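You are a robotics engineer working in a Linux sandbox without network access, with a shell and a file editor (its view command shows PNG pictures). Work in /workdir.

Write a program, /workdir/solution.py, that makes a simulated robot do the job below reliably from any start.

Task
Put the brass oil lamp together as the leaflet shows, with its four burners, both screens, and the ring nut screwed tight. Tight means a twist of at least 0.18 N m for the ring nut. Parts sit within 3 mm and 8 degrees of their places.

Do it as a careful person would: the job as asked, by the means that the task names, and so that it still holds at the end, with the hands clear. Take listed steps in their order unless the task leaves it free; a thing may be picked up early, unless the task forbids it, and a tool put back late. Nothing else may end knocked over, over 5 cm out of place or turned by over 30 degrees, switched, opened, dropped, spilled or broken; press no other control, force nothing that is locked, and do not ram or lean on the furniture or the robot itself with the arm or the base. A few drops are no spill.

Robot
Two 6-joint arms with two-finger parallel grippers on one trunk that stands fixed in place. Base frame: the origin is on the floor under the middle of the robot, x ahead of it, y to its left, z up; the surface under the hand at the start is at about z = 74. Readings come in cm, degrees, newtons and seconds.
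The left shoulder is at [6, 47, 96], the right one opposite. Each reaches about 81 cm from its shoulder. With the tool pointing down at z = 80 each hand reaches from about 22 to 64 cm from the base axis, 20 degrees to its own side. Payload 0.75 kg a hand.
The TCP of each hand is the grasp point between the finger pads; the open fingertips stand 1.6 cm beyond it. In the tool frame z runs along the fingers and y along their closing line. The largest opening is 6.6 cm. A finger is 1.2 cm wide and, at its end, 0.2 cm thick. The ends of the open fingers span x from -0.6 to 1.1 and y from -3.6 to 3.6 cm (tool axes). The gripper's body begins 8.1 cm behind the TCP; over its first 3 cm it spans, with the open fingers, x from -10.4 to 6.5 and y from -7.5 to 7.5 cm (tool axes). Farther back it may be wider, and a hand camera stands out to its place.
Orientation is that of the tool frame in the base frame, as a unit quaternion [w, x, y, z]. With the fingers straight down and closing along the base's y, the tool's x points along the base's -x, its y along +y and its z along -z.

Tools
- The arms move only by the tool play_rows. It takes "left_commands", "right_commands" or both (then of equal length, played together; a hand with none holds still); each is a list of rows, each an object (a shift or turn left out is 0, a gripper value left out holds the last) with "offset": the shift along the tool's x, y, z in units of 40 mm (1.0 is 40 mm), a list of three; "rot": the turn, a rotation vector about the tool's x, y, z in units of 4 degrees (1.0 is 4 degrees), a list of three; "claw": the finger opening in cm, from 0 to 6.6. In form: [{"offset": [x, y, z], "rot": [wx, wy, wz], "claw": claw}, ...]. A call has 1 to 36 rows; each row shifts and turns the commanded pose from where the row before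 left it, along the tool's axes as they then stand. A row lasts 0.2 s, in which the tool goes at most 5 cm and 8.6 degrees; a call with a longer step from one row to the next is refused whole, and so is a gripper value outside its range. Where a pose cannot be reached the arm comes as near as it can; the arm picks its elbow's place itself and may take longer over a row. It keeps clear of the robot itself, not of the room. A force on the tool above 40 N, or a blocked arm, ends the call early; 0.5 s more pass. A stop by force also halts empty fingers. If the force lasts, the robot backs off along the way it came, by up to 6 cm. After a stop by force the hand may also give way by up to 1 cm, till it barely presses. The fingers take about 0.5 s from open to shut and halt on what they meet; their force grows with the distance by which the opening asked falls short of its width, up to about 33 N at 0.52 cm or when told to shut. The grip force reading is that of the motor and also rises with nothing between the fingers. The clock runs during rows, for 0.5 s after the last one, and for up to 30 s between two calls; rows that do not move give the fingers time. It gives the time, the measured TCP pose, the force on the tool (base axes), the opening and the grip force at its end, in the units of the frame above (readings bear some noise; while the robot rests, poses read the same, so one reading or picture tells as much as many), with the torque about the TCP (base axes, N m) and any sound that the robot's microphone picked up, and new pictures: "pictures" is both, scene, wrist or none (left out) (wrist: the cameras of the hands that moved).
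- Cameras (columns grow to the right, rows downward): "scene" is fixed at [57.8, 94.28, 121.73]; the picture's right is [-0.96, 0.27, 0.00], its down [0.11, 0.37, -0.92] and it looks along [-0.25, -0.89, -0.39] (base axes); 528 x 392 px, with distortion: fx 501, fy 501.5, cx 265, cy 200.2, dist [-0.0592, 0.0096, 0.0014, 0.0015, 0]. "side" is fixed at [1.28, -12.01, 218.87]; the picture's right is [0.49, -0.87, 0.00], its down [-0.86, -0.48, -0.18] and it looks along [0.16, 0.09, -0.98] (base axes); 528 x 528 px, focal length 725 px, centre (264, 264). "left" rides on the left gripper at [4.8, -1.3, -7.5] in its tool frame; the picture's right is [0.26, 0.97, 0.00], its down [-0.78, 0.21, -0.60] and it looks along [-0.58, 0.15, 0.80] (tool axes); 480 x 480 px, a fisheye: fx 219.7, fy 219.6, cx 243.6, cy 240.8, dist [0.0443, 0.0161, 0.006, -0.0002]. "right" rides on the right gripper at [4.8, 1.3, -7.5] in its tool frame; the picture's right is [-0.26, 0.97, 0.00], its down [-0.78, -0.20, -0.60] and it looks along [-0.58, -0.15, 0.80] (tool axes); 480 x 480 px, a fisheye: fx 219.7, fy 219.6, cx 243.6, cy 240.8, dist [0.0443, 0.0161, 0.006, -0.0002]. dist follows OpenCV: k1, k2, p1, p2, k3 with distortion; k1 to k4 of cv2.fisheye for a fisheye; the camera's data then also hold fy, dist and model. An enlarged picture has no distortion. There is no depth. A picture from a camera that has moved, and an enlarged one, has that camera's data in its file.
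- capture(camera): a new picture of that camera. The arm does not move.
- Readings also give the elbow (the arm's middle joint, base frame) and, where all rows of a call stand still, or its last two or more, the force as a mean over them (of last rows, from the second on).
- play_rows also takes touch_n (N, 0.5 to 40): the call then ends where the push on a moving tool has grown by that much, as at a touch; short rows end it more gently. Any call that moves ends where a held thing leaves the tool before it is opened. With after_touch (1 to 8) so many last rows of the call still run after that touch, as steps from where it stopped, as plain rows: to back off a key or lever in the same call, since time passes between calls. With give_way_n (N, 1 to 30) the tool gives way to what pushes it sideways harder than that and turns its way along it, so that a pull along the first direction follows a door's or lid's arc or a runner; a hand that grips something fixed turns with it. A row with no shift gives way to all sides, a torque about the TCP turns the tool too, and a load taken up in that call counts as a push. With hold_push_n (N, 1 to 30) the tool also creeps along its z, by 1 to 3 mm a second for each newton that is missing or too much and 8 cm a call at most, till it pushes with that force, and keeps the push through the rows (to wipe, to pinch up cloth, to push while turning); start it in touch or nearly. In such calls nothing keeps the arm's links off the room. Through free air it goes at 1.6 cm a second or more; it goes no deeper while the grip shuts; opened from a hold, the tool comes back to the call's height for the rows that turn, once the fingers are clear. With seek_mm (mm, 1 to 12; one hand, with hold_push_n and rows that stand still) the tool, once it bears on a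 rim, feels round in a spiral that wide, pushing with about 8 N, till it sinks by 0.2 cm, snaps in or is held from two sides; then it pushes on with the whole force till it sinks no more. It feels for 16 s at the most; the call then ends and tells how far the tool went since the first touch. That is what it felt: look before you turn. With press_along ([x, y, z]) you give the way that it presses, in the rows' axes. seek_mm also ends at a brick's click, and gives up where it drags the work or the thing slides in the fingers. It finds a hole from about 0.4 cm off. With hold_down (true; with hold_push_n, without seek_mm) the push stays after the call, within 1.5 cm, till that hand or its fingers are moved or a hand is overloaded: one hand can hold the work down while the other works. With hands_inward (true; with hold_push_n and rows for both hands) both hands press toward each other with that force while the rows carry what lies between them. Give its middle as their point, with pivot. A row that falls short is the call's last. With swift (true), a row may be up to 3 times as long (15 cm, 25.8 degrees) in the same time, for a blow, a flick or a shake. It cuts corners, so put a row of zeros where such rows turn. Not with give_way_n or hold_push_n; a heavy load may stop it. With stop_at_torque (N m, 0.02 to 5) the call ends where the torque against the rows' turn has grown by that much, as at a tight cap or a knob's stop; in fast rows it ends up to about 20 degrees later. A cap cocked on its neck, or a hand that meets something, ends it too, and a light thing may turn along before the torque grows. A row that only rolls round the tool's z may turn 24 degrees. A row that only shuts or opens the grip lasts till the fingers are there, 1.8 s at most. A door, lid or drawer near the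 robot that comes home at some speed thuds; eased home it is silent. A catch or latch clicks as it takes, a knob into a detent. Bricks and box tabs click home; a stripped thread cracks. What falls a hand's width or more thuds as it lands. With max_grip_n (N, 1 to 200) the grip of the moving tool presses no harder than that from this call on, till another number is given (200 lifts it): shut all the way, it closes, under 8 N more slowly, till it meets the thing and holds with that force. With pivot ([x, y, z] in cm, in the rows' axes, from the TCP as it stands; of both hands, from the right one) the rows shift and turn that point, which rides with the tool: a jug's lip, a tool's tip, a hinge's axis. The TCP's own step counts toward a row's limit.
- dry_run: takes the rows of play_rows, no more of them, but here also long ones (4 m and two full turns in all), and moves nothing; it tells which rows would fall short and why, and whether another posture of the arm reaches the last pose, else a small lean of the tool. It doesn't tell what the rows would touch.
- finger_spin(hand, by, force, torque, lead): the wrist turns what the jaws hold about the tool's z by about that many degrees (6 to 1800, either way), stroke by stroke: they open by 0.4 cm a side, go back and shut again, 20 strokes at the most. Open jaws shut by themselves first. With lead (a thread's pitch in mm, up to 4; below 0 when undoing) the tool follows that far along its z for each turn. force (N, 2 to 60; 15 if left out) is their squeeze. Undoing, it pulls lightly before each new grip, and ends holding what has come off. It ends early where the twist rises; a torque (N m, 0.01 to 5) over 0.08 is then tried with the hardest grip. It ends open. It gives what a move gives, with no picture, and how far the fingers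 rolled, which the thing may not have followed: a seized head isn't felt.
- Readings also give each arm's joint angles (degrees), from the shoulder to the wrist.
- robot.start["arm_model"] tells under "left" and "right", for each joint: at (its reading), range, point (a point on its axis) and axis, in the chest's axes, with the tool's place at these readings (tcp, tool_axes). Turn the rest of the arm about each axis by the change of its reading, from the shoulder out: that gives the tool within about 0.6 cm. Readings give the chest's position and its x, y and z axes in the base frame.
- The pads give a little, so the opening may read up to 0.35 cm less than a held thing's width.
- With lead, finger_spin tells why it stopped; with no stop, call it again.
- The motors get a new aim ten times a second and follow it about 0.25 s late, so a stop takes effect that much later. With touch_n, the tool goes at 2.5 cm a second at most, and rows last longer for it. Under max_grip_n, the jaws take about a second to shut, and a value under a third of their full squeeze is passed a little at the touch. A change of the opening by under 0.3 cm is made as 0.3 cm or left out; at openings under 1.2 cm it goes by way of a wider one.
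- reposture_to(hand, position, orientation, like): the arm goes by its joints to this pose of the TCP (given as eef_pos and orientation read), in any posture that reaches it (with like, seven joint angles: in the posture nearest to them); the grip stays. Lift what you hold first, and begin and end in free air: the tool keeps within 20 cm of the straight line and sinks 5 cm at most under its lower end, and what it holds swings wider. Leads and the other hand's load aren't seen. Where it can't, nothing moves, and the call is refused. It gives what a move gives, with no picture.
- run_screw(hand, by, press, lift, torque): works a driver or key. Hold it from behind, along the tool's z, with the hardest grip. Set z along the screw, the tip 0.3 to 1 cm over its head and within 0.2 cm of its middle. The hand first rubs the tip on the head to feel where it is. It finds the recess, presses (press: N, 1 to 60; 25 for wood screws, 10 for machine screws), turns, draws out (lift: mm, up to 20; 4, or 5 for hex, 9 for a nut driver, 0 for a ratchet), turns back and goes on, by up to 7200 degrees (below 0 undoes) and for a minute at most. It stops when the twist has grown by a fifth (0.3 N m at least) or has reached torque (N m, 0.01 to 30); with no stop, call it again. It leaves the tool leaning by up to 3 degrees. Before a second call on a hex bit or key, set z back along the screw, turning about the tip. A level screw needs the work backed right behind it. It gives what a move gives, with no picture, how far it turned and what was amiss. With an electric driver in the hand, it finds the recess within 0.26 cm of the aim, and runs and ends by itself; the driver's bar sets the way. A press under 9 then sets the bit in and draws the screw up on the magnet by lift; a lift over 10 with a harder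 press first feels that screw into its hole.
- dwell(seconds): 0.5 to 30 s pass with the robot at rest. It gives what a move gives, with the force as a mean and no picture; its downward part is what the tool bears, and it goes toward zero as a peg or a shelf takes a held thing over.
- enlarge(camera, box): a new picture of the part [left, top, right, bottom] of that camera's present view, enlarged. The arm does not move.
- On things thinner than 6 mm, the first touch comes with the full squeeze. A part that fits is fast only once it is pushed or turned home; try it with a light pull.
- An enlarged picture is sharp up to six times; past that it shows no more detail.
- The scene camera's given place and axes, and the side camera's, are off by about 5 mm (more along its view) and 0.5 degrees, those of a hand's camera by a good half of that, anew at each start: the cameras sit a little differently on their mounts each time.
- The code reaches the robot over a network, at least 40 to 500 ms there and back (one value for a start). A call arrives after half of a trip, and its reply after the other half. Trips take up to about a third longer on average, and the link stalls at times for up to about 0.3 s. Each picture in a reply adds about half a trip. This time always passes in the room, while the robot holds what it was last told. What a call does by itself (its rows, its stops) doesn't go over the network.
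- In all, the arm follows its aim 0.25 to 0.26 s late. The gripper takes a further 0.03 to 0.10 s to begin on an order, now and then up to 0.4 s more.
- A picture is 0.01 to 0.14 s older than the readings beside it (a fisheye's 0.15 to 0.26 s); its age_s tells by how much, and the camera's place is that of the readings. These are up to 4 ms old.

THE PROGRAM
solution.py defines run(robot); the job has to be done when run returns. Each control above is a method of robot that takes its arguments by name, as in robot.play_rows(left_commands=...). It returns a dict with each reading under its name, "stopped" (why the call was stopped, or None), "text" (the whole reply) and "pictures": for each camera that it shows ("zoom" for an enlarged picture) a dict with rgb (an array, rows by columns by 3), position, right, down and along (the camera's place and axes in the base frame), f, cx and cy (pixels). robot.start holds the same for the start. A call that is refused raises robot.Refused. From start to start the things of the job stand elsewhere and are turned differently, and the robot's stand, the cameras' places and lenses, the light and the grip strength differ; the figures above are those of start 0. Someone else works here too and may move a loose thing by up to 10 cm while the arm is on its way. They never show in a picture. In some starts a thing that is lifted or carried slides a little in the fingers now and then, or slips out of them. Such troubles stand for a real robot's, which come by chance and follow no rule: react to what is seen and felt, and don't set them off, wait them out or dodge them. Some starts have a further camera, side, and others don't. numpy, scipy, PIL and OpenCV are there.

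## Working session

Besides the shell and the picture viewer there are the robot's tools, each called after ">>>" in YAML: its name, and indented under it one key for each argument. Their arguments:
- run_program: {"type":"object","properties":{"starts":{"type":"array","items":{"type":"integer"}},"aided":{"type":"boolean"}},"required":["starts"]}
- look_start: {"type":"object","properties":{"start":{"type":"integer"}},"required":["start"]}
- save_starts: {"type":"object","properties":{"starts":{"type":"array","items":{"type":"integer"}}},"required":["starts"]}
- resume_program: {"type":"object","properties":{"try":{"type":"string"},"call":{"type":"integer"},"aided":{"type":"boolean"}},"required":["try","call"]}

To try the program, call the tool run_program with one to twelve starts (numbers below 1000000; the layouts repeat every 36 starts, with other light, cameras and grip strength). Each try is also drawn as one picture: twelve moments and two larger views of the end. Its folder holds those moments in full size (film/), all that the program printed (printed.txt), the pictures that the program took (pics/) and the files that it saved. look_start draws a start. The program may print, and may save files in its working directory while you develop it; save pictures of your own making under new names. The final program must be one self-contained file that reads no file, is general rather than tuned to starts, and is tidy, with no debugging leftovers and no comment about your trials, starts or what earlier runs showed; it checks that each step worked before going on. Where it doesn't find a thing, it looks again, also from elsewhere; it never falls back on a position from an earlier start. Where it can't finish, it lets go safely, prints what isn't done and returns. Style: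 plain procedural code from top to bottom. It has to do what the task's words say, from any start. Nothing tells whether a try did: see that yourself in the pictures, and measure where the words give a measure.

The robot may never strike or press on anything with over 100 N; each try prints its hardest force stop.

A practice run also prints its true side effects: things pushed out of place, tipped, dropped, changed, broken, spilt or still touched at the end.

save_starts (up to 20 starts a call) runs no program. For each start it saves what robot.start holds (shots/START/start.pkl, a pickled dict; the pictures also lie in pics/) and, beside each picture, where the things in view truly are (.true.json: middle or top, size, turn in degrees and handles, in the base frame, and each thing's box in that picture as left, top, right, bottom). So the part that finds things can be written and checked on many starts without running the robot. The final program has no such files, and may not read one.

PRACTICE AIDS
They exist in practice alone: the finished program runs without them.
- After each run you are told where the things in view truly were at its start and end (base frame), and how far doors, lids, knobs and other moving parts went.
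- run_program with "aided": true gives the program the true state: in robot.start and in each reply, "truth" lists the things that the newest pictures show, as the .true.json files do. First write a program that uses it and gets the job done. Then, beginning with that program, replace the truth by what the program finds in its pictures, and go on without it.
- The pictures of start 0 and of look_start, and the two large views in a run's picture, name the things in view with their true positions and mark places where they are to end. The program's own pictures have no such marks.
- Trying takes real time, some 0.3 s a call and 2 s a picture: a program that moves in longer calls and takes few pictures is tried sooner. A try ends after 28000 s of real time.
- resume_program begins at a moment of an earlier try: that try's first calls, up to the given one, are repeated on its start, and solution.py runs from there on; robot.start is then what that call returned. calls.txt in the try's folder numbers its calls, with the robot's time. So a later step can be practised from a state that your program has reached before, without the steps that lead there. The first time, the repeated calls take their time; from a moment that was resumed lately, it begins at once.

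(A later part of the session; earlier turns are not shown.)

```bash
cd /workdir/src; cat d_motion.py e_survey.py
```

```text
# ---------------------------------------------------------------- room to move in

STAND_FRONT, STAND_TOP = 16.0, 84.0   # the slab that carries the arms


def joints_for(hand, tool):
    """The readings at which the tool truly has this pose, or None if the arm can't take it."""
    q = solve_joints(hand, tool @ inverse(NODES[hand]["pose"]))
    if q is None:
        return None
    q = q - ARMS[hand]["offsets"]
    return q if (q > LOWEST).all() and (q < HIGHEST).all() else None


def tool_at(hand, q):
    return forward(hand, q + ARMS[hand]["offsets"]) @ NODES[hand]["pose"]


def strain(q):
    """How near a posture is to the ends of the joints' ranges, and how far the wrist is twisted."""
    margins = np.degrees(np.minimum(q - LOWEST, HIGHEST - q))
    return float((np.maximum(0, 1 - margins / (20, 8, 25, 70, 20, 25)) ** 2).sum() + 0.1 * (q[3] ** 2 + q[5] ** 2))


def hand_corners(width):
    return np.concatenate([s.reshape(-1, 3) for s in fingers(width, FINGER) + [block(*b) for b in HAND_BOXES]])


def arm_points(hand):
    arm = ARMS[hand]
    joints, _, tool = arm_frames(hand, arm["joints"] + arm["offsets"])
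    bones = np.r_[np.linspace(joints[2], joints[4], 10), np.linspace(joints[4], apply(tool, (0, 0, -14)), 3)]
    around = np.concatenate([bones + 6 * sign * axis for axis in np.eye(3) for sign in (-1, 1)])
    body = mesh(*fingers(arm["width"], FINGER), *[block(*box) for box in HAND_BOXES])["cloud"]
    return np.r_[around, apply(tool, body), apply(tool, hand_corners(arm["width"]))]


def obstacles(hand=None, without=()):
    """Points on all that stands on the table and, for a hand that is named, on the other arm."""
    clouds = [cloud_of(name)[::1 if SHAPES[kind(name)]["radius"] > 5 else 4] for name in things()
              if name not in without and (hand is None or NODES[name]["parent"] != hand)]
    return np.concatenate(clouds + [arm_points(OTHER[hand]) if hand else np.zeros((0, 3))])


def box_distance(points, low, high):
    return np.linalg.norm(np.maximum(np.maximum(low - points, points - high), 0), axis=-1)


def hand_distance(tool, width, points):
    """The least distance from points to a hand."""
    local = apply(inverse(tool), points)
    local = local[(np.abs(local - (-2, 0, -11)) < (13, 12, 17)).all(1)]
    if not len(local):
        return 4.0
    local[:, 1] = np.abs(local[:, 1])
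    sections = np.array(FINGER[:-1])
    x0, x1, y0, y1 = (np.interp(local[:, 2], sections[:, 4], sections[:, k]) for k in range(4))
    to_finger = box_distance(local, np.c_[x0, y0 + width / 2, 0 * x0 - 8.1], np.c_[x1, y1 + width / 2, 0 * x0 + 1.6])
    boxes = np.array(HAND_BOXES)[:, None]
    return float(min(4, to_finger.min(), box_distance(local, boxes[..., ::2], boxes[..., 1::2]).min()))


def clearance(hand, q, width, points, load=None):
    """The least distance of an arm, and of a load (shape, pose in the tool), from points, table and stand."""
    joints, _, tool = arm_frames(hand, q + ARMS[hand]["offsets"])
    corners = apply(tool, hand_corners(width))
    share = np.clip((points - joints[2]) @ (joints[4] - joints[2]) / FOREARM ** 2, 0, 1)[:, None]
    gaps = [hand_distance(tool, width, points), corners[:, 2].min() - TABLE + 0.8,
            np.linalg.norm(points - joints[2] - share * (joints[4] - joints[2]), axis=1).min() - 4]
    if load is not None:
        vertices = load[0]["vertices"]
        gaps.append(box_distance(apply(inverse(tool @ load[1]), points), vertices.min(0), vertices.max(0)).min())
        corners = np.r_[corners, apply(tool @ load[1], vertices)]
        gaps.append(corners[:, 2].min() - TABLE + 0.8)
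    return float(min(*gaps, np.maximum(corners[:, 0] - STAND_FRONT, corners[:, 2] - STAND_TOP).min() - 1))


def load_of(hand):
    name = held(hand)
    return None if name is None else (SHAPES[kind(name)], NODES[name]["pose"])


def lifted(hand, q, height):
    """The posture with the wrist higher, and drawn in toward the shoulder where it must be."""
    tool = raised(forward(hand, q), height)
    wrist = tool[:3, 3] - tool[:3, 2] * WRIST_TO_TCP - SHOULDER[hand]
    limit = max(56.0, length(wrist - (0, 0, height)))
    tool[:2, 3] -= unit(wrist[:2]) * max(0, length(wrist[:2]) - np.sqrt(max(limit ** 2 - wrist[2] ** 2, 1)))
    result = solve_joints(hand, tool)
    if result[4] < LOWEST[4] or np.abs(result - q)[3:].max() > 1.0:
        result[3:] = q[3:]
    return np.clip(result, np.minimum(LOWEST, q), np.maximum(HIGHEST, q))


def route(hand, goal):
    """Postures that lead to the goal over all that is in the way, as low as will do, or None."""
    start, width, load, points = ARMS[hand]["joints"], ARMS[hand]["width"], load_of(hand), obstacles(hand)
    ends = [min(2.5, clearance(hand, q, width, points, load)) for q in (start, goal)]
    best, best_gap = None, -np.inf
    for level in (0, 84, 88, 92, 97, 102, 107, 112, 118):
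        up, down = ([lifted(hand, q, h) for h in np.linspace(0, max(0, level - forward(hand, q)[2, 3]), 6)]
                    for q in (start, goal))
        across = list(np.linspace(up[-1], down[-1], 3 + int(np.abs(up[-1] - down[-1]).max() / 0.06)))
        path = up + across[1:-1] + down[::-1]
        spots = np.array([forward(hand, q)[:3, 3] for q in path])
        gap = min(clearance(hand, q, width, points, load)
                  - min(2.5, *(0.8 * end - 0.1 + 0.2 * length(spot - at) for end, at in zip(ends, spots[[0, -1]])))
                  for q, spot in zip(path, spots))
        if gap > best_gap:
            best, best_gap = path, gap
        if gap >= 0:
            break
    return best if best_gap > -1.5 else None


# ---------------------------------------------------------------- moving

WEIGHTS = {"stem": 2.1, "dish": 4.0, "font": 5.0, "lid": 1.0, "bracket": 1.0, "spacer": 0.8, "nut": 0.7}   # newtons


def trail(hand, q, sense):
    """How far the soft joints trail their commands, by weight and by friction against the sense they last moved in."""
    points, axes, tool = arm_frames(hand, q)
    at_elbow, at_hand, at_tool = (np.cross(point - points, axes)[:, 2] / 30
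                                  for point in (points[2], points[4] + 7 * tool[:3, 2], tool[:3, 3]))
    own = at_hand + at_elbow * (0, 0.75, 0, 0, 0, 0)
    load = at_tool * WEIGHTS.get(kind(held(hand) or "none"), 0)
    friction = np.abs(own) * (0, 0.37, 0, 0, 0, 0) + (0.1, 0.41, 0.38, 0.1, 0.2, 0.05)
    return np.radians(sense * friction - own * (0, 0.69, 0.4, 2, 0.8, 0) - load * (0, 0.065, 0.065, 0.3, 0.3, 0))


def send(robot, hand, aims, claw=None, **options):
    """Command a list of tool poses, one a row."""
    arm, rows, reply = ARMS[hand], [], None
    for aim in aims:
        start, way = arm["command"], difference(aim, arm["command"])
        parts = int(max(length(way[:3]) / 4.8, np.degrees(length(way[3:])) / 8.2)) + 1
        for part in range(1, parts + 1):
            target = nudged(start, way * part / parts)
            change = difference(inverse(arm["command"]) @ target, np.eye(4))
            rows.append({"offset": (change[:3] / 4).tolist(), "rot": (np.degrees(change[3:]) / 4).tolist(),
                         **({} if claw is None else {"claw": float(claw)})})
            arm["command"] = target
    for first in range(0, len(rows), 36):
        reply = note(robot.play_rows(**{hand + "_commands": rows[first:first + 36]}, **options))
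        if reply["stopped"]:
            arm.update(command=read_tool(reply, hand), sense=np.zeros(6), adrift=True)
            break
    return reply


def follow(robot, hand, path, speed, claw=None, free=True, **options):
    """Go through postures at a speed in cm a second, leading each joint. In free air, learn from what is missed."""
    arm = ARMS[hand]
    path = np.array([arm["joints"], *path])
    ways = np.array([difference(forward(hand, b), forward(hand, a)) for a, b in zip(path, path[1:])])
    turns = np.maximum(np.linalg.norm(ways[:, 3:], axis=1), np.abs(np.diff(path, axis=0)).max(1) * 0.7)
    marks = np.r_[0, np.cumsum(np.maximum(np.linalg.norm(ways[:, :3], axis=1) * 5 / speed, turns / 0.11) + 1e-9)]
    count = int(marks[-1] + min(2, marks[-1]) + 1)
    pace = np.cumsum(np.minimum(3, np.minimum(np.arange(1, count + 1), np.arange(count, 0, -1))))
    arm["lag"] *= np.exp(-np.abs(path[-1] - path[0]).max())
    aims, before = [], path[0]
    for q in np.array([np.interp(pace / pace[-1] * marks[-1], marks, column) for column in path.T]).T:
        arm["sense"] = np.clip(arm["sense"] + (q - before) / 0.001, -1, 1)
        learned = arm["lag"].mean(0) + arm["sense"] * (arm["lag"][1] - arm["lag"][0]) / 2
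        aims.append(forward(hand, q + trail(hand, q, arm["sense"]) + learned))
        before = q
    reply = send(robot, hand, aims + aims[-1:], claw, **options)
    if free and not reply["stopped"]:
        missed = 0.5 * np.clip(path[-1] - arm["joints"], -0.02, 0.02)
        arm["lag"] = np.clip(arm["lag"] + missed * (0.75 + 0.25 * np.outer((-1, 1), arm["sense"])), -0.02, 0.02)
    return reply


def must(reply):
    if reply["stopped"]:
        raise Trouble("the arm was stopped: %s" % reply["stopped"])
    return reply


def reach(hand, tool):
    q = joints_for(hand, tool)
    if q is None:
        raise Trouble("a pose is beyond the %s arm" % hand)
    return q


def travel(robot, hand, q, claw=None):
    path = route(hand, q)
    if path is None:
        raise Trouble("there is no free way for the %s arm" % hand)
    must(follow(robot, hand, path, 11 if held(hand) else 16, claw))


def slide(robot, hand, tool, speed=5, claw=None, **options):
    """Move the tool along a straight line."""
    start = pose_of(hand)
    way = difference(tool, start)
    count = int(length(way[:3]) + length(way[3:]) * 10) + 1
    path = [joints_for(hand, nudged(start, way * k / count)) for k in range(1, count)]
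    return follow(robot, hand, [q for q in path if q is not None] + [reach(hand, tool)], speed, claw, **options)


def jaws(robot, hand, width, **options):
    return send(robot, hand, [ARMS[hand]["command"]], width, **options)


def take_command(robot, hand):
    """Rows only ever say 'so much farther', so at the outset and after a stop, tell the arm where it is to be."""
    arm = ARMS[hand]
    tool = forward(hand, arm["joints"] + trail(hand, arm["joints"], 0))
    x, y, z, w = Rotation.from_matrix(tool[:3, :3]).as_quat()
    note(robot.reposture_to(hand=hand, position=tool[:3, 3].tolist(), orientation=[w, x, y, z], like=arm["angles"]))
    arm.update(command=tool, sense=np.zeros(6), lag=np.zeros((2, 6)), adrift=False)


def station(hand, x, y, z, azimuth, tilt):
    """The posture for a pose given as for the left hand, mirrored for the right."""
    side = 1 if hand == "left" else -1
    return reach(hand, frame((x, side * y, z), pointing(side * azimuth, tilt)))


def park(robot, hand):
    home = station(hand, 30, 42, 106, 0, 10)
    if np.abs(home - ARMS[hand]["joints"]).max() > 0.1:
        travel(robot, hand, home, None if held(hand) else OPEN)


# ---------------------------------------------------------------- finding the parts

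COUNTS = {"foot": 1, "dish": 1, "font": 1, "bracket": 1, "stem": 1, "nut": 1, "spacer": 1, "lid": 1,
          "burner": 4, "screen": 2}
LEANS = {"stem": (0, 82), "spacer": (0, 90), "nut": (0, 101), "burner": (0, 90)}   # degrees, as a part can rest
STATIONS = [(30, 42, 106, 0, 10), (36, 13, 106, -10, 15), (50, 33, 107, -105, 25), (44, 26, 108, 35, 10),
            (31, 22, 105, -60, 0), (52, 45, 105, -40, 15)]
LOST = set()   # things that are not where they were last seen
VIEWS = []     # wide pictures, each with the readings it was taken at


def missing(kinds=COUNTS):
    return [k for k in kinds if sum(kind(name) == k and name not in LOST for name in things()) < COUNTS[k]]


def resting(part, lean, yaw, place):
    """The pose of a part that rests on the table, or a screen in its holder, with its bulk over a place."""
    axes = rot_z(np.radians(yaw)) @ rot_x(np.radians(lean))
    height = TABLE + 0.6 * (part == "screen" and lean == 0) - (SHAPES[part]["vertices"] @ axes[2]).min()
    return frame((*(place[:2] - (axes @ SHAPES[part]["cloud"].mean(0))[:2]), height), axes)


def on_table(name, pose, shift):
    """Believe a thing to rest at a pose, give or take a shift."""
    upright = pose[2, 2] > 0.9
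    lean = 2 if kind(name) == "screen" else 0.1 if upright else 4
    spin = 0.1 if upright and kind(name) not in SYMMETRY else min(10, 15 * shift)
    put(name, None, pose, spread(shift, shift, 0.02 if upright else 0.08, lean, lean, spin))


def ground_point(picture, place, height):
    camera = pose_of("camera " + picture["hand"])
    ray = camera[:3, :3] @ rays(picture, place)[0]
    return camera[:3, 3] + ray * (height - camera[2, 3]) / min(ray[2], -0.05)


def laid_on(picture, signs, centre, part, lean, yaw):
    """How well a part that rests with a lean and a yaw can be laid on a patch of evidence, and its pose then."""
    view, shape, place = inverse(pose_of("camera " + picture["hand"])), SHAPES[part], centre
    height = apply(resting(part, lean, yaw, np.zeros(2)), shape["cloud"].mean(0))[2]
    for limit in (70, 20):
        pose = resting(part, lean, yaw, ground_point(picture, place, height))
        shift, score = shift_by_colour(picture, signs, shape, view @ pose, limit)
        place = place + shift
        if score < 0.3:
            break
    return score, yaw, resting(part, lean, yaw, ground_point(picture, place, height))


def identify(picture, direction, colour, kinds):
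    """Try the missing kinds of part on a patch of colour, and take the one that fits."""
    view, centre = inverse(pose_of("camera " + picture["hand"])), pixels(picture, direction)[0]
    depth = length(apply(view, ground_point(picture, centre, TABLE + 2)))
    signs, guesses = evidence(picture, colour, in_view(picture, LOST), depth - 10), []
    for part in kinds:
        for lean in LEANS.get(part, (0,)):
            period, pitch = (360, 20) if lean else (SYMMETRY.get(part, 0), 10)
            yaws = range(0, period + 1, pitch)
            for _ in range(2 if period else 1):
                score, yaw, pose = max((laid_on(picture, signs, centre, part, lean, yaw) for yaw in yaws),
                                       key=lambda guess: guess[0])
                yaws = yaw + pitch * np.array([-0.33, 0, 0.33])
            guesses.append((score, part, pose))
    best = (0, None, None, None)
    for score, part, pose in sorted(guesses, key=lambda guess: -guess[0])[:3]:
        if score > 0.5 and all(length(pose_of(name)[:2, 3] - pose[:2, 3]) > 2.5
                               for name in things() if name not in LOST and kind(name) in COUNTS):
            on_table(part + " guess", pose, 0.4)
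            result = fit(picture, part + " guess") if showing(picture["hand"], part + " guess") > 0.7 else None
            del NODES[part + " guess"]
            if sound(result) and result["edges"] > 0.6 and result["edges"] + score > max(1.3, best[0]):
                best = (result["edges"] + score, part, pose, result)
    _, part, pose, result = best
    if part is None:
        return
    names = [part] if COUNTS[part] == 1 else ["%s %d" % (part, i + 1) for i in range(COUNTS[part])]
    name = min((n for n in names if n in LOST or n not in NODES),
               key=lambda n: length(pose_of(n)[:3, 3] - pose[:3, 3]) if n in NODES else 12)
    on_table(name, pose, 6)
    result["sensitivity"] = relation(name, picture["hand"])
    believe(result)
    LOST.discard(name)


def discover(robot, hand, wide):
    """Take a closer look at each patch of a part's colour that no known thing explains."""
    for colour, mask in (("brass", "brass"), ("copper", "copper"), ("screen", "green")):
        kinds = [part for part in COUNTS if COLOURS.get(part, "brass") == colour]
        _, labels, stats, centres = cv2.connectedComponentsWithStats(
            cv2.morphologyEx((wide[mask] > 0.5).astype(np.uint8), cv2.MORPH_CLOSE, np.ones((3, 3), np.uint8)))
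        for label in 1 + np.argsort(-stats[1:, 4]):
            patch = (labels == label).astype(np.uint8)
            ring = cv2.dilate(patch, np.ones((9, 9), np.uint8)) > patch
            for _ in range(3):
                free = patch.copy()
                if not missing(kinds) or free.sum() < 15 or (wide["table"] + wide["wood"])[ring].mean() < 0.3:
                    break
                for shape, pose, material in in_view(wide, LOST):
                    if material != "wood":
                        free[cv2.dilate(silhouette(wide, shape, pose), np.ones((5, 5), np.uint8)) > 0] = 0
                places = np.argwhere(free)[:, ::-1]
                if len(places) < max(15, patch.sum() / 20):
                    break
                centre, known = np.median(places, axis=0), len(things()) - len(LOST)
                point = ground_point(wide, centre, TABLE + 1.5)
                if point[0] < STAND_FRONT or length(point - pose_of("camera " + hand)[:3, 3]) > 62:
                    break
                edge = [ground_point(wide, place, TABLE + 1.5) for place in places[::1 + len(places) // 60]]
                picture = close_picture(robot, hand, edge, 2.0)
                if picture is not None:
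                    identify(picture, rays(wide, centre)[0], colour, missing(kinds))
                if len(things()) - len(LOST) == known:
                    break


def loose_things():
    return [name for name in things() if kind(name) in COUNTS and NODES[name]["parent"] is None]


def scan(robot, hand, limit=6):
    """From where the hand is, look at known things, which calibrates the arm, and then for missing ones."""
    wide, eye = wide_picture(robot, hand), pose_of("camera " + hand)[:3, 3]
    if "holder" not in NODES:
        VIEWS.append((wide, ARMS[hand]["joints"]))
    near = [name for name in loose_things() if name not in LOST and length(pose_of(name)[:3, 3] - eye) < 58]
    near = [name for name in near if showing(hand, name) > 0.75]
    for name in sorted(near, key=lambda name: -SHAPES[kind(name)]["radius"])[:limit]:
        if not look(robot, hand, name):
            on_table(name, pose_of(name), 1.5)
            if not look(robot, hand, name):
                LOST.add(name)
    discover(robot, hand, wide)


def seen_as(points, layer):
    """How much points in the room have a colour in each wide picture; NaN where it doesn't show them."""
    values = []
    for wide, joints in VIEWS:
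        hand = wide["hand"]
        seen = apply(inverse(forward(hand, joints + ARMS[hand]["offsets"]) @ NODES["camera " + hand]["pose"]), points)
        u, v = np.clip(pixels(wide, seen), 0, np.array(wide["rgb"].shape[1::-1]) - 1).round().astype(int).T
        values.append(np.where((unit(seen)[:, 2] > 0.5) & (wide["dark"][v, u] < 0.5), wide[layer][v, u], np.nan))
    return np.array(values)


def best_pose(poses, within, around, layer):
    """Of some poses, the one at which points within a thing have its colour and points around it have not."""
    points = np.r_[within, around]
    signs = np.r_[np.ones(len(within)), -np.ones(len(around))]
    values = seen_as(np.concatenate([apply(pose, points) for pose in poses]), layer) - 0.35
    return poses[(np.nansum(values, 0).reshape(len(poses), -1) @ signs).argmax()]


def find_furniture():
    """The table's near edge, the leaflet and the holder are only kept clear of; wide pictures place them well enough."""
    strips = [(x, seen_as(np.array([(x, y, TABLE) for y in range(-30, 31, 2)]), "table")) for x in range(16, 44)]
    edge = next((x for x, seen in strips if np.nansum(seen - 0.4) > 10), 40)
    put("table", None, frame((edge, 0, TABLE)), np.zeros(6))
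    board = np.array([(0.68 * z, y, z) for z in (1, 3, 8, 16, 24) for y in np.linspace(-20, 20, 9)])
    beside = np.array([(x, y, 0) for x in (-1, -3) for y in np.linspace(-20, 20, 9)]
                      + [(0.68 * z, y, z) for z in (2, 6, 10, 14, 18) for y in (-23, 23)])
    pose = frame((62, 0, TABLE))
    for size in (3, 0.6):
        steps = np.arange(-6, 7) * size
        pose = best_pose([nudged(pose, spread(x, 2 * y, 0, 0, 0, 2.5 * a)) for x in steps for y in steps for a in steps],
                         board, beside, "paper")
    put("leaflet", None, pose, np.zeros(6))
    top = np.array([(x, y, 1.7) for x in np.linspace(-5, 5, 4) for y in np.linspace(-8.5, 8.5, 6)])
    beside = np.array([(x, y, 0) for x in (-7, 7) for y in np.linspace(-8, 8, 5)]
                      + [(x, y, 0) for x in np.linspace(-5, 5, 4) for y in (-10.5, 10.5)])
    screens = [pose_of(name) for name in things() if kind(name) == "screen"]
    pose = frame((*np.mean(screens, 0)[:2, 3], TABLE))
    pose = best_pose([pose @ turned(a) @ frame((0, -5.7, 0)) for a in range(0, 360, 2)], top, beside, "wood")
    put("holder", None, pose, np.zeros(6))
    VIEWS.clear()


def search(robot, kinds=COUNTS, least=0):
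    """Look from one station after another till nothing of these kinds is missing."""
    for number, numbers in enumerate(STATIONS):
        for hand in HANDS:
            if number >= least and not missing(kinds):
                return
            if not held(hand):
                park(robot, OTHER[hand])
                travel(robot, hand, station(hand, *numbers), OPEN)
                scan(robot, hand)
    if missing(kinds):
        raise Trouble("not found: " + ", ".join(missing(kinds)))


def survey(robot):
    for hand in HANDS:
        tool = pose_of(hand)
        must(follow(robot, hand, [lifted(hand, ARMS[hand]["joints"], h) for h in
                                  np.linspace(0, max(0, 106 - tool[2, 3]), 6)], 16))
        park(robot, hand)
        take_command(robot, hand)
        for width in (2.0, OPEN):
            jaws(robot, hand, width)
            observe(close_picture(robot, hand, pose_of(hand)[:3, 3], 5), hand)
    search(robot, least=3)
    find_furniture()
```

```bash
cd /workdir/src; cat f_plan.py h_main.py
```

```text
# ---------------------------------------------------------------- choosing grips and places

PAD = np.array([0.39, 0, 1.1])        # the middle between the pads, in the tool frame
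# For each part: the height on its axis at which it is gripped, its width there, and the tilt of the tool that suits it.
GRIPS = {"foot": (6.5, 0.78, 55), "stem": (1.9, 3.58, 55), "dish": (1.7, 2.8, 50), "font": (4.0, 4.4, 35),
         "lid": (0.95, 4.8, 30), "bracket": (1.0, 2.4, 30), "spacer": (1.45, 2.78, 35), "burner": (2.0, 1.6, 30),
         "screen": (4.6, 0.4, 20), "nut": (3.9, 4.23, 20)}
SEATS = {"stem": 2.55, "dish": 7.05, "font": 9.48, "lid": 13.66, "bracket": 15.46, "spacer": 16.96, "nut": 20.38}
NUT_HOME, PITCH = 19.66, 0.125   # the nut's seat is the start of the thread; it is screwed down to here
SOCKET, SLOT = frame((SOCKET_RADIUS, 0, 2.0)), frame((SLOT_RADIUS, 0, 0.3))
YAWS = range(0, 360, 15)
TRIED = []   # the hand and the tool's pose of each grip so far: if a part is still there, another grip is preferred


def upright(pose):
    return pose[2, 2] > 0.9


def opening(name):
    return min(OPEN, GRIPS[kind(name)][1] + 2)


def grips(name, part):
    """Poses of the tool, its jaws level, that take a part at a pose, each with what speaks against it."""
    height, _, best = GRIPS[kind(name)]
    along, azimuths, askew, tilts = 0, (0, 180), [0], range(-45, 70, 5)
    if not upright(part):
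        along, best = heading(part[:3, 2]), None
        askew = [-50, -25, 0, 25, 50] if kind(name) == "nut" else [0]
    elif kind(name) in ("screen", "nut"):
        along = heading(part[:3, 1])
    elif kind(name) == "bracket":
        along, askew = heading(part[:3, 0]), [-30, -15, 0, 15, 30]
    else:
        azimuths, tilts = YAWS, range(0, 70, 5)
    for azimuth in azimuths:
        for turn in askew:
            for tilt in tilts:
                axes = pointing(along + azimuth + turn, tilt)
                cost = (turn / 20) ** 2 + (0 if best is None else ((tilt - best) / 30) ** 2)
                yield cost, frame(apply(part, (0, 0, height)) - axes @ PAD, axes)


def posture_cost(hand, tool, rise):
    """How strained the arm is at a pose and some way above it."""
    postures = [joints_for(hand, raised(tool, height)) for height in (0, rise)]
    if postures[0] is None or postures[1] is None or np.abs(postures[0] - postures[1]).max() > 1.2:
        return np.inf
    return 2 * sum(strain(q) for q in postures)


def crowding(hand, tool, width, points):
    gaps = np.array([hand_distance(tool, width, points), clearance(hand, joints_for(hand, tool), width, points)])
    return np.inf if gaps.min() < 0.25 else float((np.maximum(0, 2.5 - gaps) ** 2).sum() / 2 + 20 * max(0, 0.7 - gaps.min()))


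def around(name, part):
    """What a hand has to keep clear of when it holds a part at a pose: not what lies just under the part."""
    points, (height, width, _) = obstacles(without=[name]), GRIPS[kind(name)]
    own = SHAPES[kind(name)]["cloud"]
    points = np.r_[points, apply(part, own[own[:, 2] > height + 4])]
    offsets = points - apply(part, (0, 0, height))
    return points[(np.hypot(offsets[:, 0], offsets[:, 1]) > width / 2 + 2.5) | (offsets[:, 2] > -0.6)]


def goal_pose(goal):
    return pose_of(goal["parent"]) @ goal["pose"]


def best_goal(name, hand, grip, goals, memory, hover=3):
    """The cost and the goal at which a part with this pose in the tool is put most easily."""
    ranked, best, ungrip = [], (np.inf, None), inverse(grip)
    for goal in goals:
        tool = goal_pose(goal) @ ungrip
        key = (hand, (np.round(tool * 50) + 0.0).tobytes())
        if key not in memory:
            memory[key] = [posture_cost(hand, tool, goal["rise"] + hover), None]
        ranked.append((goal["cost"] + memory[key][0], key, tool, goal))
    for cost, key, tool, goal in sorted(ranked, key=lambda entry: entry[0]):
        if cost >= best[0]:
            break
        if memory[key][1] is None:
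            place = goal_pose(goal)[:3, 3].round(1).tobytes()
            if place not in memory:
                memory[place] = around(name, goal_pose(goal))
            memory[key][1] = crowding(hand, tool, GRIPS[kind(name)][1] + 0.8, memory[place])
        best = min(best, (cost + memory[key][1], goal), key=lambda entry: entry[0])
    return best


def plan(name, goals, part=None):
    """The cost, the hand and the part's pose in its tool with which a part gets to one of the goals most easily."""
    part = pose_of(name) if part is None else part
    points, memory, best = around(name, part), {}, (np.inf, None, None)
    ranked = [(cost + posture_cost(hand, tool, 7), hand, tool) for cost, tool in grips(name, part) for hand in HANDS]
    for cost, hand, tool in sorted(ranked, key=lambda entry: entry[0]):
        if cost + min(goal["cost"] for goal in goals) >= best[0]:
            break
        cost += crowding(hand, tool, opening(name), points)
        cost += sum(2.5 for other, pose in TRIED if other == hand and (np.abs(tool - pose) < (0.4, 0.4, 0.4, 1.6)).all())
        if cost < best[0]:
            grip = inverse(tool) @ part
            best = min(best, (cost + best_goal(name, hand, grip, goals, memory)[0], hand, grip), key=lambda e: e[0])
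    return best


def goal(parent, pose, rise, cost=0.0):
    """A pose in the parent's frame that a part reaches by coming straight down from a rise above it."""
    return {"parent": parent, "pose": pose, "rise": rise, "cost": cost}


def on_rod(part, yaw, cost=0.0):
    return goal("foot", raised(turned(yaw), SEATS[part]), ROD_TOP - SEATS[part], cost)


def in_slot(hole, cost=0.0):
    return [goal("bracket", hole @ turned(yaw), 1.1, cost) for yaw in (0, 180)]


def free_holes(parent, first, count):
    taken = [NODES[name]["pose"][:3, 3] for name in things() if NODES[name]["parent"] == parent]
    holes = [turned(360 * k / count) @ first for k in range(count)]
    return [hole for hole in holes if all(length(hole[:3, 3] - place) > 2 for place in taken)]


def imagine_lamp(site, yaw, without=()):
    """For planning, let the lamp stand at a site, all but its screens on, the bracket at a yaw. Gives what undoes it."""
    foot = frame(site, pose_of("foot")[:3, :3])
    poses = {"foot": foot, **{part: foot @ on_rod(part, yaw + 45 * (part == "font"))["pose"] for part in SEATS}}
    poses.update({"burner %d" % (k + 1): poses["font"] @ turned(90 * k) @ SOCKET for k in range(4)})
    before = {name: NODES[name] for name in poses if name not in without}
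    NODES.update({name: {**node, "parent": None, "pose": poses[name]} for name, node in before.items()})
    return before


def screens_cost(site, yaw):
    """How hard it will be to set the screens with the lamp at a site and its bracket at a yaw."""
    before = imagine_lamp(site, yaw)
    slots = [in_slot(turned(end) @ SLOT) for end in (0, 180)]
    cost = sum(min(20, plan(name, goals)[0]) for goals in slots for name in ("screen 1", "screen 2")) / 2
    NODES.update(before)
    return cost


def bracket_cost(yaw):
    direct = plan("bracket", [on_rod("bracket", yaw + turn) for turn in (0, 180)])[0]
    return min(10, direct) / 2 + screens_cost(pose_of("foot")[:3, 3], yaw)


def seats(name):
    """The goals that a part has on the lamp."""
    part = kind(name)
    if part == "burner":
        return [goal("font", hole @ turned(yaw), 1.1) for hole in free_holes("font", SOCKET, 4) for yaw in YAWS]
    if part == "screen":
        holes, other = free_holes("bracket", SLOT, 2), "screen 2" if name == "screen 1" else "screen 1"
        costs = [min(30, plan(other, in_slot(hole))[0]) for hole in holes[::-1]] if len(holes) == 2 else [0]
        return [target for hole, cost in zip(holes, costs) for target in in_slot(hole, cost)]
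    if part == "font":
        costs = np.array([bracket_cost(yaw + 45) for yaw in range(0, 180, 15)]).reshape(2, 6).min(0)
        return [on_rod(part, yaw, costs[yaw % 90 // 15]) for yaw in YAWS]
    if part == "bracket":
        yaws = heading(NODES["font"]["pose"][:3, 0]) + np.array([45, 135])
        costs = [screens_cost(pose_of("foot")[:3, 3], yaw) for yaw in yaws]
        return [on_rod(part, yaw + turn, cost) for yaw, cost in zip(yaws, costs) for turn in (0, 180)]
    return [on_rod(part, yaw) for yaw in YAWS]


def table_places(radius):
    """A grid of places on which a radius is well on the table, and their distances from the two shoulders."""
    places = np.array([(x, y, TABLE) for x in np.arange(pose_of("table")[0, 3] + radius + 1.5, 58, 1.5)
                       for y in np.arange(-60, 61, 1.5)])
    return places, np.array([np.hypot(*(places - SHOULDER[hand])[:, :2].T) for hand in HANDS])


def from_track(points, start, ends):
    """For each straight track from a start to one of the ends, how far points lie beside it or ahead of it."""
    offsets, ways = (points - start)[:, :2], (ends - start)[:, :2]
    shares = offsets @ ways.T / ((ways ** 2).sum(1) + 1e-9)
    distances = np.linalg.norm(offsets[:, None] - np.clip(shares, 0, 1)[..., None] * ways, axis=2)
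    return np.where(shares > 0, distances, 99)


def spread_out(places, costs, spacing, count):
    """The numbers of the cheapest places that lie some way apart."""
    chosen, costs = [], costs.copy()
    while len(chosen) < count and costs.min() < 60:
        chosen.append(costs.argmin())
        costs[np.linalg.norm(places - places[chosen[-1]], axis=1) < spacing] = np.inf
    return chosen


def lamp_site():
    """Where to slide the foot so that both arms reach it, one from straight above, and the parts that are in the way."""
    foot = pose_of("foot")[:3, 3]
    places, reaches = table_places(6.2)
    places, reaches = np.r_[[foot], places], np.c_[[length((foot - SHOULDER[hand])[:2]) for hand in HANDS], reaches]
    costs = (np.maximum(0, [(reaches.min(0) - 49.5) / 1.0, (reaches.max(0) - 62) / 3, (31 - places[:, 0]) / 3]) ** 2).sum(0)
    costs[1:] += 3
    blocking = {}
    for name in set(things()) - {"foot"}:
        points = cloud_of(name)[::4]
        room = np.linalg.norm(points[:, None, :2] - places[:, :2], axis=2).min(0)
        late = kind(name) not in ("stem", "dish", "holder")   # taken when the dish already hangs over the table
        blocking[name] = (room < (9.5 if late else 6.5)) | (from_track(points, foot, places).min(0) < 7.2)
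        moving = {"holder": 99, "leaflet": 99, "screen": 99, "burner": 3, "nut": 3}.get(kind(name), 2)
        costs += np.where(blocking[name], moving, (np.maximum(0, (13 if late else 8) - room) / 2.5) ** 2)
    best = (np.inf, 0)
    for i in spread_out(places, costs, 2.5, 10):
        if costs[i] < best[0]:
            best = min(best, (costs[i] + min(screens_cost(places[i], yaw) for yaw in range(0, 180, 30)), i))
    site, blockers = places[best[1]], [name for name in blocking if blocking[name][best[1]]]
    for name in set(loose_things()) - {"foot", "stem", "dish", "screen 1", "screen 2", *blockers}:
        if length(pose_of(name)[:3, 3] - site) < 22:
            before = imagine_lamp(site, 0, [name, "bracket"])
            if plan(name, [goal(None, pose_of(name), 1)])[0] > 10:
                blockers.append(name)
            NODES.update(before)
    return site, sorted(blockers, key=lambda name: length(pose_of(name)[:3, 3] - foot))


def stopovers(name, site, onward=()):
    """Goals on the table, clear of the lamp's way to its site, at which a part can be taken anew for onward goals."""
    part, foot, goals = kind(name), pose_of("foot")[:3, 3], []
    radius = np.linalg.norm(SHAPES[part]["vertices"][:, :2], axis=1).max()
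    places, reaches = table_places(radius)
    points = obstacles(without=[name])
    room = np.array([np.hypot(*(points - place)[:, :2].T).min() for place in places]) - radius
    to_lamp = np.minimum(from_track(places, foot, np.array([site]))[:, 0] + 5, np.linalg.norm(places - site, axis=1))
    costs = (np.maximum(0, [(5 - room) / 2, (reaches.min(0) - 52) / 4, (36 - reaches.min(0)) / 3, (27 - places[:, 0]) / 3,
                            (radius + (9 if onward else 15) - to_lamp) / 1.5]) ** 2).sum(0)
    costs += reaches.max(0) / (12 if onward else 30) + 99 * (room < 1.2)
    for i in spread_out(places, costs, 6, 14):
        for yaw in range(0, 180, 30) if part == "bracket" else [0]:
            further = plan(name, onward, resting(part, 0, yaw, places[i]))[0] if onward else 0
            if not upright(pose_of(name)):
                further = min(further, 15)
            if further < np.inf:
                goals += [goal(None, resting(part, 0, yaw + turn, places[i]), 1, costs[i] + further)
                          for turn in ((0, 180) if part == "bracket" else range(0, 360, 20))]
        if not upright(pose_of(name)):   # at worst it is only turned, to lie across the arm's direction
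            away = heading(min((places[i] - SHOULDER[hand] for hand in HANDS), key=length))
            goals += [goal(None, resting(part, LEANS[part][1], away + turn, places[i]), 1, costs[i] + 35)
                      for turn in (0, 180)]
    return goals


def as_held(name, pose):
    """A pose on the table, at the place and yaw of another, in which a part leans as it does now."""
    axes = rot_z(np.radians(heading(pose[:3, 0]))) @ pose_of(name)[:3, :3]
    return frame((*pose[:2, 3], TABLE - (SHAPES[kind(name)]["vertices"] @ axes[2]).min()), axes)


def next_goals(name):
    """A part's seats, and stopovers too where the direct way is awkward."""
    goals = seats(name)
    if kind(name) == "screen" or plan(name, goals)[0] < min(goal["cost"] for goal in goals) + 7:
        return goals
    return goals + stopovers(name, pose_of("foot")[:3, 3], goals)


# ---------------------------------------------------------------- the job

BURNERS, SCREENS = ["burner %d" % k for k in (1, 2, 3, 4)], ["screen 1", "screen 2"]
STEPS = ["survey", "foot", "stem", "dish", "font", *BURNERS, "lid", "bracket", "spacer", "nut", "tightening",
         *SCREENS, "inspection"]
DONE = set()   # the steps, other than putting a part on, that are done


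def steps_left():
    return [name for name in STEPS if name not in DONE and not on_lamp(name)]


def set_foot(robot):
    """Bring the foot to where the lamp can be built, first moving aside what is in the way."""
    site, blockers = lamp_site()
    if on_lamp("stem") or not blockers and length(site - pose_of("foot")[:3, 3]) < 1:
        DONE.add("foot")
    elif blockers:
        move(robot, blockers[0], stopovers(blockers[0], site))
    else:
        slide_foot(robot, site)


def inspect(robot):
    """See that nothing has fallen out since it was put in, and that the bracket lies between the spouts."""
    for name in ("font", "bracket"):
        loosen(name, spread(0, 0, 0, 0, 0, 1.5))
    for name in ["bracket", *SCREENS, *BURNERS]:
        if not seen_on_lamp(robot, name) and name != "bracket":
            lose(name)
            raise Trouble("the %s is no longer in its place" % name)
    if abs(heading((inverse(pose_of("font")) @ pose_of("bracket"))[:3, 0]) % 90 - 45) > 8:
        print("not done: the bracket has turned from its place between the spouts")


def work_on(robot, name):
    """Take the next move toward a step."""
    if name in ("survey", "tightening", "inspection"):
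        {"survey": survey, "tightening": screw, "inspection": inspect}[name](robot)
        DONE.add(name)
    elif LOST:
        search(robot)
    elif name == "foot":
        set_foot(robot)
    else:
        alike = [other for other in steps_left() if kind(other) == kind(name)]
        if len(alike) > 1:
            name = min(alike, key=lambda other: plan(other, seats(other))[0])
        move(robot, name, next_goals(name))


def free_hand(robot, hand):
    """After trouble, set down what a hand still holds, open it and draw it back."""
    name = held(hand)
    if name not in (None, "foot") and gripping(hand):
        lift(robot, hand, name)
        take_command(robot, hand)
        park(robot, OTHER[hand])
        goals = stopovers(name, pose_of("foot")[:3, 3])
        goals += [goal(None, as_held(name, other["pose"]), 1, other["cost"] + 50) for other in goals]
        return set_down(robot, hand, name, carry(robot, hand, name, goals))
    jaws(robot, hand, min(OPEN, max(ARMS[hand]["width"], 2) + 1))
    if name is not None:
        lose(name)
    back_off(robot, hand)


def recover(robot):
    for hand in sorted(HANDS, key=lambda hand: held(hand) is not None):
        for _ in range(3):
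            try:
                if held(hand) or not held(OTHER[hand]):
                    free_hand(robot, hand)
                break
            except (Trouble, robot.Refused) as trouble:
                print(trouble)


def work(robot):
    setbacks = []
    for _ in range(70):
        if not steps_left() or len(setbacks) > 16 or any(setbacks.count(one) > 4 for one in setbacks):
            break
        try:
            work_on(robot, steps_left()[0])
        except (Trouble, robot.Refused) as trouble:
            print(trouble)
            setbacks += [str(trouble)] * (3 if str(trouble).startswith("not found") else 1)
            recover(robot)
    for hand in HANDS:
        try:
            park(robot, hand)
        except (Trouble, robot.Refused) as trouble:
            print(trouble)
    print("not done: " + ", ".join(steps_left()) if steps_left() else "the lamp is put together")


def run(robot):
    for memory in (DONE, LOST, TRIED, VIEWS):
        memory.clear()
    begin(robot)
    work(robot)
```

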